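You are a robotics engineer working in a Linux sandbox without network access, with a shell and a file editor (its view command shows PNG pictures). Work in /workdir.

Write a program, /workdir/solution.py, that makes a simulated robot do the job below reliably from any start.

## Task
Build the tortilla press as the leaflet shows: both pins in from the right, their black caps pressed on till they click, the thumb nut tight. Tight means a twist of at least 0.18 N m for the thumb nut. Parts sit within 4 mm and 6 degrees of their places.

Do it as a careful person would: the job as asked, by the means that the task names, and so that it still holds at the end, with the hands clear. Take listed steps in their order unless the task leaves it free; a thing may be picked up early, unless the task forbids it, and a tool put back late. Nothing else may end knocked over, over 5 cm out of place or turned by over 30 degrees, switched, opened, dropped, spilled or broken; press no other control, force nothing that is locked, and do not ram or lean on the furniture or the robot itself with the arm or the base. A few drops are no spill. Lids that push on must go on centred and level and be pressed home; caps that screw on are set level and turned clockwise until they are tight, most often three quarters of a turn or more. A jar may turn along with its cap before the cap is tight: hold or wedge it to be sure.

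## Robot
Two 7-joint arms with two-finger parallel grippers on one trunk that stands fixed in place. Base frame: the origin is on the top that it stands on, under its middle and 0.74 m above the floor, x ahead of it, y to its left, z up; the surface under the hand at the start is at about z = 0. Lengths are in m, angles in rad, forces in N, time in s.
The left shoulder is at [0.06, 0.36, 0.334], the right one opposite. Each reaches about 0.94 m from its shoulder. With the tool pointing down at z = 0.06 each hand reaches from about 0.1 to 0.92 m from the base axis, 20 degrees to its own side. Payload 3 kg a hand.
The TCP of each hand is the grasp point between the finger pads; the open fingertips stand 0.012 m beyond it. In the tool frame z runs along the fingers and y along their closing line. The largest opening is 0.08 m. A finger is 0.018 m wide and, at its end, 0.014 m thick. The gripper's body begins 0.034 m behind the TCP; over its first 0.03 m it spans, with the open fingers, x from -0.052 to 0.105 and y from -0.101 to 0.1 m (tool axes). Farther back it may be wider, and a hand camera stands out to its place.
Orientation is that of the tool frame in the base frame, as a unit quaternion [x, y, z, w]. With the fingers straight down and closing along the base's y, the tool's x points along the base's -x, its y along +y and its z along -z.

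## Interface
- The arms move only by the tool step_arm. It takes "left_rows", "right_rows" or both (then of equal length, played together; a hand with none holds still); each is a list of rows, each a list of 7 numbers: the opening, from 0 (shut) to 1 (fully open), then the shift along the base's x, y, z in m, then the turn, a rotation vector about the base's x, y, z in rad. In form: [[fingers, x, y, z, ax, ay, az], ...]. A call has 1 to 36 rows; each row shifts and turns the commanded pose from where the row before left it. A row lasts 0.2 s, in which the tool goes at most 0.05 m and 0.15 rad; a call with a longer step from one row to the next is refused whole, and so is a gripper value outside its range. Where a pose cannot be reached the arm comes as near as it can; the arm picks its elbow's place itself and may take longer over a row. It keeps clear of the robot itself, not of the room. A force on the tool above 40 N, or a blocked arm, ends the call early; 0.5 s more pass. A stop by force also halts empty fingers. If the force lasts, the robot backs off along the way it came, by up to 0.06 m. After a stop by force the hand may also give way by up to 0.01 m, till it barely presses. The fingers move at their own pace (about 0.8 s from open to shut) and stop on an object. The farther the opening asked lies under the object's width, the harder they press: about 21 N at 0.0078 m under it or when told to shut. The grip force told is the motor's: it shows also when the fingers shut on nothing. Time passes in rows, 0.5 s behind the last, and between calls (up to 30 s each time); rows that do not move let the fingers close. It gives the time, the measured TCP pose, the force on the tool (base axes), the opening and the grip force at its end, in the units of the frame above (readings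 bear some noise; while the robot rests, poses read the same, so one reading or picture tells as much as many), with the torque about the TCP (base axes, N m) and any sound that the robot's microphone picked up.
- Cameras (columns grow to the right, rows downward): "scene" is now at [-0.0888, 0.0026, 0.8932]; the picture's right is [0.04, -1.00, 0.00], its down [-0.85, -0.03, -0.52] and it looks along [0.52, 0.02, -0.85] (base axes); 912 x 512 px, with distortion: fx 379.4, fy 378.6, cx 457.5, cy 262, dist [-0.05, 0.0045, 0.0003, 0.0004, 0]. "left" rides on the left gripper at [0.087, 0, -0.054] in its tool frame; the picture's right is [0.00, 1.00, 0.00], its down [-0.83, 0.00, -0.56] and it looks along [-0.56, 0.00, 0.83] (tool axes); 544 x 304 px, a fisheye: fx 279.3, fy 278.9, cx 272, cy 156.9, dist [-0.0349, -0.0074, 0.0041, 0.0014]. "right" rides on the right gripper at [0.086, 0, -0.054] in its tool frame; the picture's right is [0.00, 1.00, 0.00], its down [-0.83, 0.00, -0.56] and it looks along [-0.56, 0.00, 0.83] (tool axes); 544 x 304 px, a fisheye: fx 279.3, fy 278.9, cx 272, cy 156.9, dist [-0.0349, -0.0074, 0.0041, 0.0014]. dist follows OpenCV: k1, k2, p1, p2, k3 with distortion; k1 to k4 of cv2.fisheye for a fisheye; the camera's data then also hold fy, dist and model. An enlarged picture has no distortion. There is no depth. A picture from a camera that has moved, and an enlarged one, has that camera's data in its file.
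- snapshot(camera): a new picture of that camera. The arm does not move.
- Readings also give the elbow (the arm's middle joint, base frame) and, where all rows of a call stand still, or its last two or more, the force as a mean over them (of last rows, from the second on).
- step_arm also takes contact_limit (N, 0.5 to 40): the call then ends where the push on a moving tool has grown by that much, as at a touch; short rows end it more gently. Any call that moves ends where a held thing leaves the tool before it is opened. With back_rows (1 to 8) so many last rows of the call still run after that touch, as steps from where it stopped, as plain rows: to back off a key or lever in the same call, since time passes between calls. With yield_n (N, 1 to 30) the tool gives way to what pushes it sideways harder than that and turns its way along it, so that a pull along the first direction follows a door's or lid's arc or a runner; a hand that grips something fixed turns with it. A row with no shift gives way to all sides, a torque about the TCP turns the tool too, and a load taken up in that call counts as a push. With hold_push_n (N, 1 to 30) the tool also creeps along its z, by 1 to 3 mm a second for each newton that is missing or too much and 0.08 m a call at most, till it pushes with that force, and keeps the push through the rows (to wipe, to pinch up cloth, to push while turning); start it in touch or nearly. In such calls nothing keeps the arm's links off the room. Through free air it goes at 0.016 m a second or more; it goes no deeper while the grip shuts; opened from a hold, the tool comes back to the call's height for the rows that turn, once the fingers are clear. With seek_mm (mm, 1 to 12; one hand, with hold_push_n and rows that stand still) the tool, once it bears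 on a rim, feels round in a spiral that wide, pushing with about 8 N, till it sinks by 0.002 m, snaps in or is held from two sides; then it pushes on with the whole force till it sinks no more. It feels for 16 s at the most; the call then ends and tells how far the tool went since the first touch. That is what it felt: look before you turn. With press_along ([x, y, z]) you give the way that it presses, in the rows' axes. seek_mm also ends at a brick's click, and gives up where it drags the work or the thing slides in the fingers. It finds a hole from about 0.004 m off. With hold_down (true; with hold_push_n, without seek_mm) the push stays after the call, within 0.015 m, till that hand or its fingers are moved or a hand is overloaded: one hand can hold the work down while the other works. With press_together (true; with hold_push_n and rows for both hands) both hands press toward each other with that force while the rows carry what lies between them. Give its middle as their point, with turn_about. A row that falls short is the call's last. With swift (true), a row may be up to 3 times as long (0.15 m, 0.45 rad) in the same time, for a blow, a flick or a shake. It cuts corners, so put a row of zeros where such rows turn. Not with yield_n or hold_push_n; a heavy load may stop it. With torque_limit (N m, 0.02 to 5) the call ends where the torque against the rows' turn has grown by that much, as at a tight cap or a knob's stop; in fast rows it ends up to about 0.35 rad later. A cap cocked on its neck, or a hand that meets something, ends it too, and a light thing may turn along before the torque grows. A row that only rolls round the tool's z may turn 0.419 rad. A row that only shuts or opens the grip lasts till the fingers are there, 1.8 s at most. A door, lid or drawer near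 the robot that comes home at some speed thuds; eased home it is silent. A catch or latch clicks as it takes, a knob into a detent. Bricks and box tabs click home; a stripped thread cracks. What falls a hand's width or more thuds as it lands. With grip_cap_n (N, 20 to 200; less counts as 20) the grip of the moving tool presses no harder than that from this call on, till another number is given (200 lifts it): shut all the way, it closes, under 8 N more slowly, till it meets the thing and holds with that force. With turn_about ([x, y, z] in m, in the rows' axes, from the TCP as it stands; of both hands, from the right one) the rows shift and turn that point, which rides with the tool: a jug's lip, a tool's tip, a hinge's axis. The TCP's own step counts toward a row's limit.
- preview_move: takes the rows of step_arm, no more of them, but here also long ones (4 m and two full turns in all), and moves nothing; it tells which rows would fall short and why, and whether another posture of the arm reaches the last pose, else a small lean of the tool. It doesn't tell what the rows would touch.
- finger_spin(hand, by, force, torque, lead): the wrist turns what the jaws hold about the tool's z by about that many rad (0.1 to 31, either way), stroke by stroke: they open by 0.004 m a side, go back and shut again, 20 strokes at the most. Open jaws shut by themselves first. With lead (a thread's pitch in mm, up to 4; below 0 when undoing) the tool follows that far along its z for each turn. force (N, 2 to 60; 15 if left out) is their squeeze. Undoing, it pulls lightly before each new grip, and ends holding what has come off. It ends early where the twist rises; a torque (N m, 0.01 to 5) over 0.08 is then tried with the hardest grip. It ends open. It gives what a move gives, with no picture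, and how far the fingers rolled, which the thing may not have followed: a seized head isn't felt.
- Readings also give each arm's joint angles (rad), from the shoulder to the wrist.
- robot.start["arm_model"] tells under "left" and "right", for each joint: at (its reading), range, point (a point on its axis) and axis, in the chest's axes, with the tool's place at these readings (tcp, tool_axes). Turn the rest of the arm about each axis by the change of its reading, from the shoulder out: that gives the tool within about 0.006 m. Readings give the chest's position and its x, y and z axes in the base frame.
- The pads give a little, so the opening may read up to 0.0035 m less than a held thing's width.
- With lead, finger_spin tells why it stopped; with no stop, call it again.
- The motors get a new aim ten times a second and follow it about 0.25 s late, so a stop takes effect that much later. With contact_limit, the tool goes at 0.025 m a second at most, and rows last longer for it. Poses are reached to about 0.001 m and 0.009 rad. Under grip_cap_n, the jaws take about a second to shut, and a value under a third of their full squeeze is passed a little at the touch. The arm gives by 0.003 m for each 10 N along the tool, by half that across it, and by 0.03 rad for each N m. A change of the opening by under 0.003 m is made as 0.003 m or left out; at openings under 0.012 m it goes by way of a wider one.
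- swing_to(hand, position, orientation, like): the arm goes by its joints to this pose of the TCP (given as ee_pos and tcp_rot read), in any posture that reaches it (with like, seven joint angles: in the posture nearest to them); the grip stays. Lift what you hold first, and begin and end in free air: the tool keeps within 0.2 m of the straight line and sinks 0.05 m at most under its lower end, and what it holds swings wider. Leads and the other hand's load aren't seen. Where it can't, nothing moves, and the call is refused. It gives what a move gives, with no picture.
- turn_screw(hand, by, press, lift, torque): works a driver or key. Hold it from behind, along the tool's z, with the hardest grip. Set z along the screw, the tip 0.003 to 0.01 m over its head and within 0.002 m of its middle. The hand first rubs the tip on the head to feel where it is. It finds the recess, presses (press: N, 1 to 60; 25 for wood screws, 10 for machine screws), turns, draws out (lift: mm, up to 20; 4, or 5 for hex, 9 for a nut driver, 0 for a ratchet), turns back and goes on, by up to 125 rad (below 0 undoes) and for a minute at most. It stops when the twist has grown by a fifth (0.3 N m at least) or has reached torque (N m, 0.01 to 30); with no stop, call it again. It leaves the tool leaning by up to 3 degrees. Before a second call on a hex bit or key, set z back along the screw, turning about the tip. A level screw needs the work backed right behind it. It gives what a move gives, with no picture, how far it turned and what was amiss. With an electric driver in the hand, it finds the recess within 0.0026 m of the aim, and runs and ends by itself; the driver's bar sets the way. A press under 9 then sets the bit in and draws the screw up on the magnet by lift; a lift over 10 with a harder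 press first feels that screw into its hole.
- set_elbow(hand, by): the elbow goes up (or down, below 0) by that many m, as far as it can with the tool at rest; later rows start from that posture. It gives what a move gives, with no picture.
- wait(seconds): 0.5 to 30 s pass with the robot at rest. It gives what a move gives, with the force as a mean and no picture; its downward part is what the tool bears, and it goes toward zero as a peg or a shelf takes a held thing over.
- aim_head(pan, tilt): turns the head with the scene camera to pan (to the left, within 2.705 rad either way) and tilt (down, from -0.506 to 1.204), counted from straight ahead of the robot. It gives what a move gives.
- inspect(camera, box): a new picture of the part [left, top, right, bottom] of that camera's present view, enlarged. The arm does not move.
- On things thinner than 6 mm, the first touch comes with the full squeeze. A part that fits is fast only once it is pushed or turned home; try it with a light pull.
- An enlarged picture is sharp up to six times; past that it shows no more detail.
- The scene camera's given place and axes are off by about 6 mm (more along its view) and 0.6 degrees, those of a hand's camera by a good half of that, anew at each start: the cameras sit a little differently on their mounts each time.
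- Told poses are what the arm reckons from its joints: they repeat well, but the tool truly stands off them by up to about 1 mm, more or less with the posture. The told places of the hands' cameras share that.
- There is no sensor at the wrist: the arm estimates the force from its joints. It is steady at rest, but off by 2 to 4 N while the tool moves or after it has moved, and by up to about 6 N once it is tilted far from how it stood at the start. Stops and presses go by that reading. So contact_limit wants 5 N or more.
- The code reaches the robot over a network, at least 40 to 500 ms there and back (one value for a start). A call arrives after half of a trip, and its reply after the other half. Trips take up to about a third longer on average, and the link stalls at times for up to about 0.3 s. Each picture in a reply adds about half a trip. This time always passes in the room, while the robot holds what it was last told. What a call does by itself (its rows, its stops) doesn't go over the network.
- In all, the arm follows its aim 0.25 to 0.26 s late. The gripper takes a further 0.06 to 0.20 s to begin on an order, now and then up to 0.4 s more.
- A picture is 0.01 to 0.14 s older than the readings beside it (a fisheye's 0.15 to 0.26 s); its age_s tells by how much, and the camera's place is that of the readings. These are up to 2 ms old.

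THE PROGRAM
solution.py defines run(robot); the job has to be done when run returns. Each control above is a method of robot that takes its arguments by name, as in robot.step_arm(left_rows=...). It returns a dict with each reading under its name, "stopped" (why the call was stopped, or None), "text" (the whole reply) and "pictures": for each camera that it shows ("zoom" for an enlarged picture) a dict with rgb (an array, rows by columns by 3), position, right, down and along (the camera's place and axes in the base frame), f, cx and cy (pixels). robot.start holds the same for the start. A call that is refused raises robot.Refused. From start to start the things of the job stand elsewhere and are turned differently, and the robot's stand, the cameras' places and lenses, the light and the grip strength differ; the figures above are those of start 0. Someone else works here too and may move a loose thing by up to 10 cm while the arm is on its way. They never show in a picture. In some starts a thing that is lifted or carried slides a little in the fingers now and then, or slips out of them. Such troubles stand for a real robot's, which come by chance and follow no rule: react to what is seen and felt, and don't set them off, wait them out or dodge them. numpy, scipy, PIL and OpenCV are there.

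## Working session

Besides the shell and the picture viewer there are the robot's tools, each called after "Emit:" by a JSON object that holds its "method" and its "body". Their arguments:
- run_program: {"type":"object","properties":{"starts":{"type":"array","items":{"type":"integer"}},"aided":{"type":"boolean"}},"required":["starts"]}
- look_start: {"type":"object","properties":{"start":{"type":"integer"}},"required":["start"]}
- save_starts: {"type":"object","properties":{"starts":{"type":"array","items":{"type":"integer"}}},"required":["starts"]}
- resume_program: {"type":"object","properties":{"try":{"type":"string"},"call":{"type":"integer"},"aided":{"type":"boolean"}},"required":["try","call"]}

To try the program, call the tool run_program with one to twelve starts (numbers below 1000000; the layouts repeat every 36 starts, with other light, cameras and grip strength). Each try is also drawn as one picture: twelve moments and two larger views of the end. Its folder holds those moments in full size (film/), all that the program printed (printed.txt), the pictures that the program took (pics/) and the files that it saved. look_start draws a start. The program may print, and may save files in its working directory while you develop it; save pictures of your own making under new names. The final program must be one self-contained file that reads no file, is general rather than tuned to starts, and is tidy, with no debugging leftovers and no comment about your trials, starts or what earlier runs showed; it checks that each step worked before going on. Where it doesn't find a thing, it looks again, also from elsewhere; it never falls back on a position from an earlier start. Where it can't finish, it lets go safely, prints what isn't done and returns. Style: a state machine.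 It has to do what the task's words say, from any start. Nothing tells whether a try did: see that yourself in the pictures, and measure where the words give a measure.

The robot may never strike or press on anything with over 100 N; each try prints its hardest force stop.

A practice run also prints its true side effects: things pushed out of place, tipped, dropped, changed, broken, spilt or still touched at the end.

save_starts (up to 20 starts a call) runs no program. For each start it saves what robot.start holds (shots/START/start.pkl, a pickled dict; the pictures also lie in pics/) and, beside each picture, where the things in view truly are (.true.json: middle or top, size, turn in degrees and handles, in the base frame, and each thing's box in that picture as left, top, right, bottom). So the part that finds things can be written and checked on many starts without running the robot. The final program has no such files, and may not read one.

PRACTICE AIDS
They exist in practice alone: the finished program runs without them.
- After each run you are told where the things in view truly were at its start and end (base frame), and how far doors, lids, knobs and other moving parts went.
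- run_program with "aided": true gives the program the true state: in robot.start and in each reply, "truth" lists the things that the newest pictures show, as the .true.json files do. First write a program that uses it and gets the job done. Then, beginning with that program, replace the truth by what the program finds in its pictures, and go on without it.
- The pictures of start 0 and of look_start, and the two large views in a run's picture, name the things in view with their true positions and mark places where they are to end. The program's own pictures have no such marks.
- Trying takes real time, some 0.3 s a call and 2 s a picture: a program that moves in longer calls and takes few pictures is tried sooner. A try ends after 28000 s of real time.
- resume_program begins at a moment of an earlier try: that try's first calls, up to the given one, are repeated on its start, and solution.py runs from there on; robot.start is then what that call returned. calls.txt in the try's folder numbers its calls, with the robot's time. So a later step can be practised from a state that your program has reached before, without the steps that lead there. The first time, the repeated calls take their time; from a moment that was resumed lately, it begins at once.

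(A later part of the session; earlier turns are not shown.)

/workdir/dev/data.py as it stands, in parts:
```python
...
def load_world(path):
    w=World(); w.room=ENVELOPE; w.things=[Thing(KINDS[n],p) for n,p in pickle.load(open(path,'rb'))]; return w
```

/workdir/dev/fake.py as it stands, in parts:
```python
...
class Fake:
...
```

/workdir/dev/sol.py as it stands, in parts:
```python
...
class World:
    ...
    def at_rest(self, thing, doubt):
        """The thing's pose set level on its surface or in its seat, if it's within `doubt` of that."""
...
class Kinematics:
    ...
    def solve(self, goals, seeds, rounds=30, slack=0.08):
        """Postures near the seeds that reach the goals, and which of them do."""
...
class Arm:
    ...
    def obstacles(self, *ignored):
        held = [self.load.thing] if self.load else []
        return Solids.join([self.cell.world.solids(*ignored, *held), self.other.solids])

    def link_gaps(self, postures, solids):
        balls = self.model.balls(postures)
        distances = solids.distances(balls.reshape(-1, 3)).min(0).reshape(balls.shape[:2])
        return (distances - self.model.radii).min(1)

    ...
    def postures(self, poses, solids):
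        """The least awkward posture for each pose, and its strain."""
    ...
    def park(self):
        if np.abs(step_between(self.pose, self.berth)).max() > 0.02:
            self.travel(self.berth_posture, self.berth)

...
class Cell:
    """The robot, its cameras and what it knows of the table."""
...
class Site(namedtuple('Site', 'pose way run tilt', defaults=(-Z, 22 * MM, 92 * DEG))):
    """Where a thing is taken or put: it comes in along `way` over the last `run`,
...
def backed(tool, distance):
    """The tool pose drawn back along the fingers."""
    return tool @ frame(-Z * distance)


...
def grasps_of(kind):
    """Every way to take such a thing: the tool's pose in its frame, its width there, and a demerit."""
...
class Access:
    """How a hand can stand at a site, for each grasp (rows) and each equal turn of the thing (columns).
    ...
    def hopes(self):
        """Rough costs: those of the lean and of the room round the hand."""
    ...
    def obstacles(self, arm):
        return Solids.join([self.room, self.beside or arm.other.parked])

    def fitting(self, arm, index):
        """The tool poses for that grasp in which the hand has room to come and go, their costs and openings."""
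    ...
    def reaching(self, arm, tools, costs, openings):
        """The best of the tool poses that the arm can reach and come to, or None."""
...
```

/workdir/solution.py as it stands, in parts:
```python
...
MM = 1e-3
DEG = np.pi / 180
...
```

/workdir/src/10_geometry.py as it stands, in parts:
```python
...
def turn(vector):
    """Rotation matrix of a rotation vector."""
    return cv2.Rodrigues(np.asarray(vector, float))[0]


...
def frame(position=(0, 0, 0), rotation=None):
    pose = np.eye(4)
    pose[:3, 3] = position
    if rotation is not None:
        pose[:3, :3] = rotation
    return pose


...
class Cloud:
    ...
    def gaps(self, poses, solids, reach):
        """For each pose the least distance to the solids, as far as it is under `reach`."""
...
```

View /workdir/v/a.png

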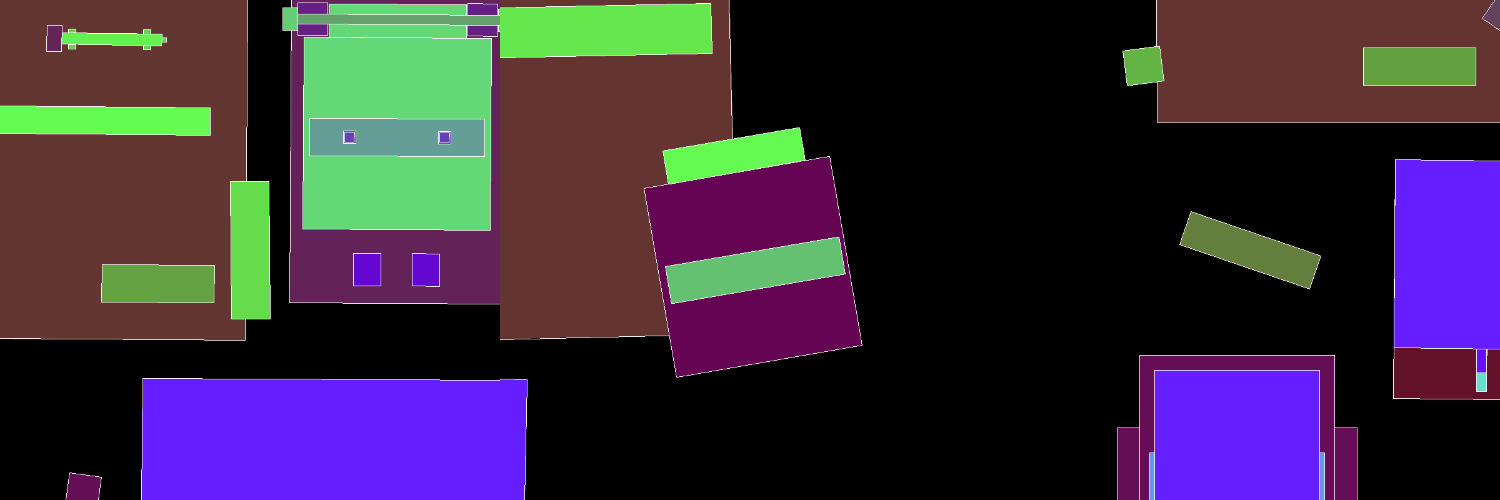

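```bash
cd /workdir/dev; export OMP_NUM_THREADS=1
cat > t17.py <<'EOF'
from t15 import *
cell=Cell(Fake(21)); a=cell.right; m=a.model
print(m.low,m.high, a.berth_posture, cell.left.berth_posture)
for x in (0.45,0.40,0.36,0.32,0.28,0.22):
  for z in (0.02,0.09):
    out=[]
    for yaw in (0,90,180,270):
        T=frame((x,-0.36,z),turn(Z*yaw*DEG)@turn(np.pi*Y)); q,c=a.postures(T[None],ENVELOPE); out.append(c[0])
    T=frame((x,-0.36,z),turn(np.pi*Y)); q,c=a.postures(T[None],ENVELOPE)
    print(x,z,np.round(out,1),q[0],m.solve(T,q,30)[1],a.link_gaps(q,ENVELOPE))
EOF
python3 t17.py
```

```text
[-2.862 -1.728 -2.862  0.105 -2.862 -0.576 -3.648] [2.862 1.728 2.862 3.037 2.862 3.124 2.077] [ 0.001 -0.634  0.     2.443  0.     1.333  0.001] [-0.001 -0.634 -0.     2.443  0.     1.333 -0.001]
0.45 0.02 [0.2 0.3 0.3 0.2] [-0.279  0.366  0.163  2.678 -0.518  0.118  0.389] [ True] [0.062]
0.45 0.09 [0.3 0.3 0.4 0.3] [ 0.001  0.095  0.     2.754 -0.     0.293  0.001] [ True] [0.093]
0.4 0.02 [0.4 0.5 0.6 0.4] [-0.283  0.32   0.096  2.793 -0.783  0.043  0.591] [ True] [0.046]
0.4 0.09 [0.9 1.  1.  0.9] [ 0.001 -0.006  0.     2.908 -0.     0.24   0.001] [ True] [0.093]
0.36 0.02 [1.  1.1 1.2 1.1] [ 0.004  0.28  -0.154  2.93  -0.577 -0.077  0.432] [ True] [0.058]
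0.36 0.09 [1.8 1.9 2.  1.8] [-1.182 -0.296  1.463  2.957  0.952  0.364 -0.644] [ True] [0.093]
0.32 0.02 [2.1 2.1 0.6 1.3] [ 0.332  0.329 -0.583  2.957 -1.097 -0.201  0.862] [ True] [0.028]
0.32 0.09 [inf inf inf inf] [-0.778 -0.079  0.838  2.957  0.22   0.345 -0.155] [False] [0.091]
0.28 0.02 [2.5 2.6 2.7 2.4] [-1.683 -0.476  2.231  2.957  1.873  0.389 -1.29 ] [ True] [0.048]
0.28 0.09 [inf inf inf inf] [-1.112 -0.99   1.673  2.957  1.687  0.991 -1.059] [False] [-0.051]
0.22 0.02 [1.3 inf inf 1.2] [ 0.542  0.279 -0.183  2.936  2.515  0.086 -2.151] [ True] [0.093]
0.22 0.09 [inf inf inf inf] [-1.173 -1.146  1.771  2.957  1.724  1.172 -1.083] [ True] [-0.067]
```

```bash
cd /workdir/dev; export OMP_NUM_THREADS=1
cat > t17.py <<'EOF'
from t15 import *
s=30; cell=Cell(Fake(s)); cell.world=w=load_world(f'worlds/{s}.pkl')
for a in cell.arms: a.park()
th=w.all(BLOCK)[0]; th.pose=w.at_rest(th,3*MM); g=grasps_of(BLOCK); acc=Access(cell,th,Site(th.pose,-Z,2*MM),g)
for a in cell.arms:
  seen=set()
  for i in np.argsort(acc.hopes.min(1)):
    if np.isinf(acc.hopes[i].min()) : break
    f=acc.fitting(a,i)
    if not len(f[0]) or g[i].family in seen: continue
    seen.add(g[i].family); T=f[0][0]; room=acc.obstacles(a)
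    R=np.random.default_rng(0); seeds=R.uniform(a.model.low,a.model.high,(150,7)); q,ok=a.model.solve(T,seeds,60); q=q[ok]
    if not len(q): continue
    q2,ok2=a.model.solve(backed(T,0.06),q,20); gaps=np.minimum(a.link_gaps(q,room),np.where(ok2,a.link_gaps(q2,room),-1)); k=gaps.argmax()
    if gaps[k]>0: print(a.name,g[i].family,(T[:3,3]*1000).round(),T[:3,2].round(2),T[:3,0].round(1),round(f[1][0],1),'gap',gaps[k].round(3),q[k].round(1),acc.reaching(a,*f) is not None)
    if len(seen)>25: break
EOF
python3 t17.py
```

```text
left (0, 1, 180, 2) [237. 395.  18.] [ 0.  0. -1.] [-0.3 -0.9 -0. ] 0.2 gap 0.043 [-0.   0.3  0.   2.8  2.8 -0.  -1.6] False
left (0, 1, 0, 2) [237. 395.  17.] [-0.  0. -1.] [0.3 0.9 0. ] 0.2 gap 0.043 [-0.   0.3 -0.   2.8  2.8  0.   1.6] False
left (0, 1, 0, -2) [237. 395.  14.] [-0.  0. -1.] [-0.3 -0.9 -0. ] 0.9 gap 0.044 [-0.   0.3 -0.   2.8  2.8  0.  -1.6] False
left (0, 1, 180, -2) [237. 395.  20.] [-0.  0. -1.] [0.3 0.9 0. ] 0.2 gap 0.042 [-0.   0.3  0.   2.8  2.8 -0.   1.6] False
```

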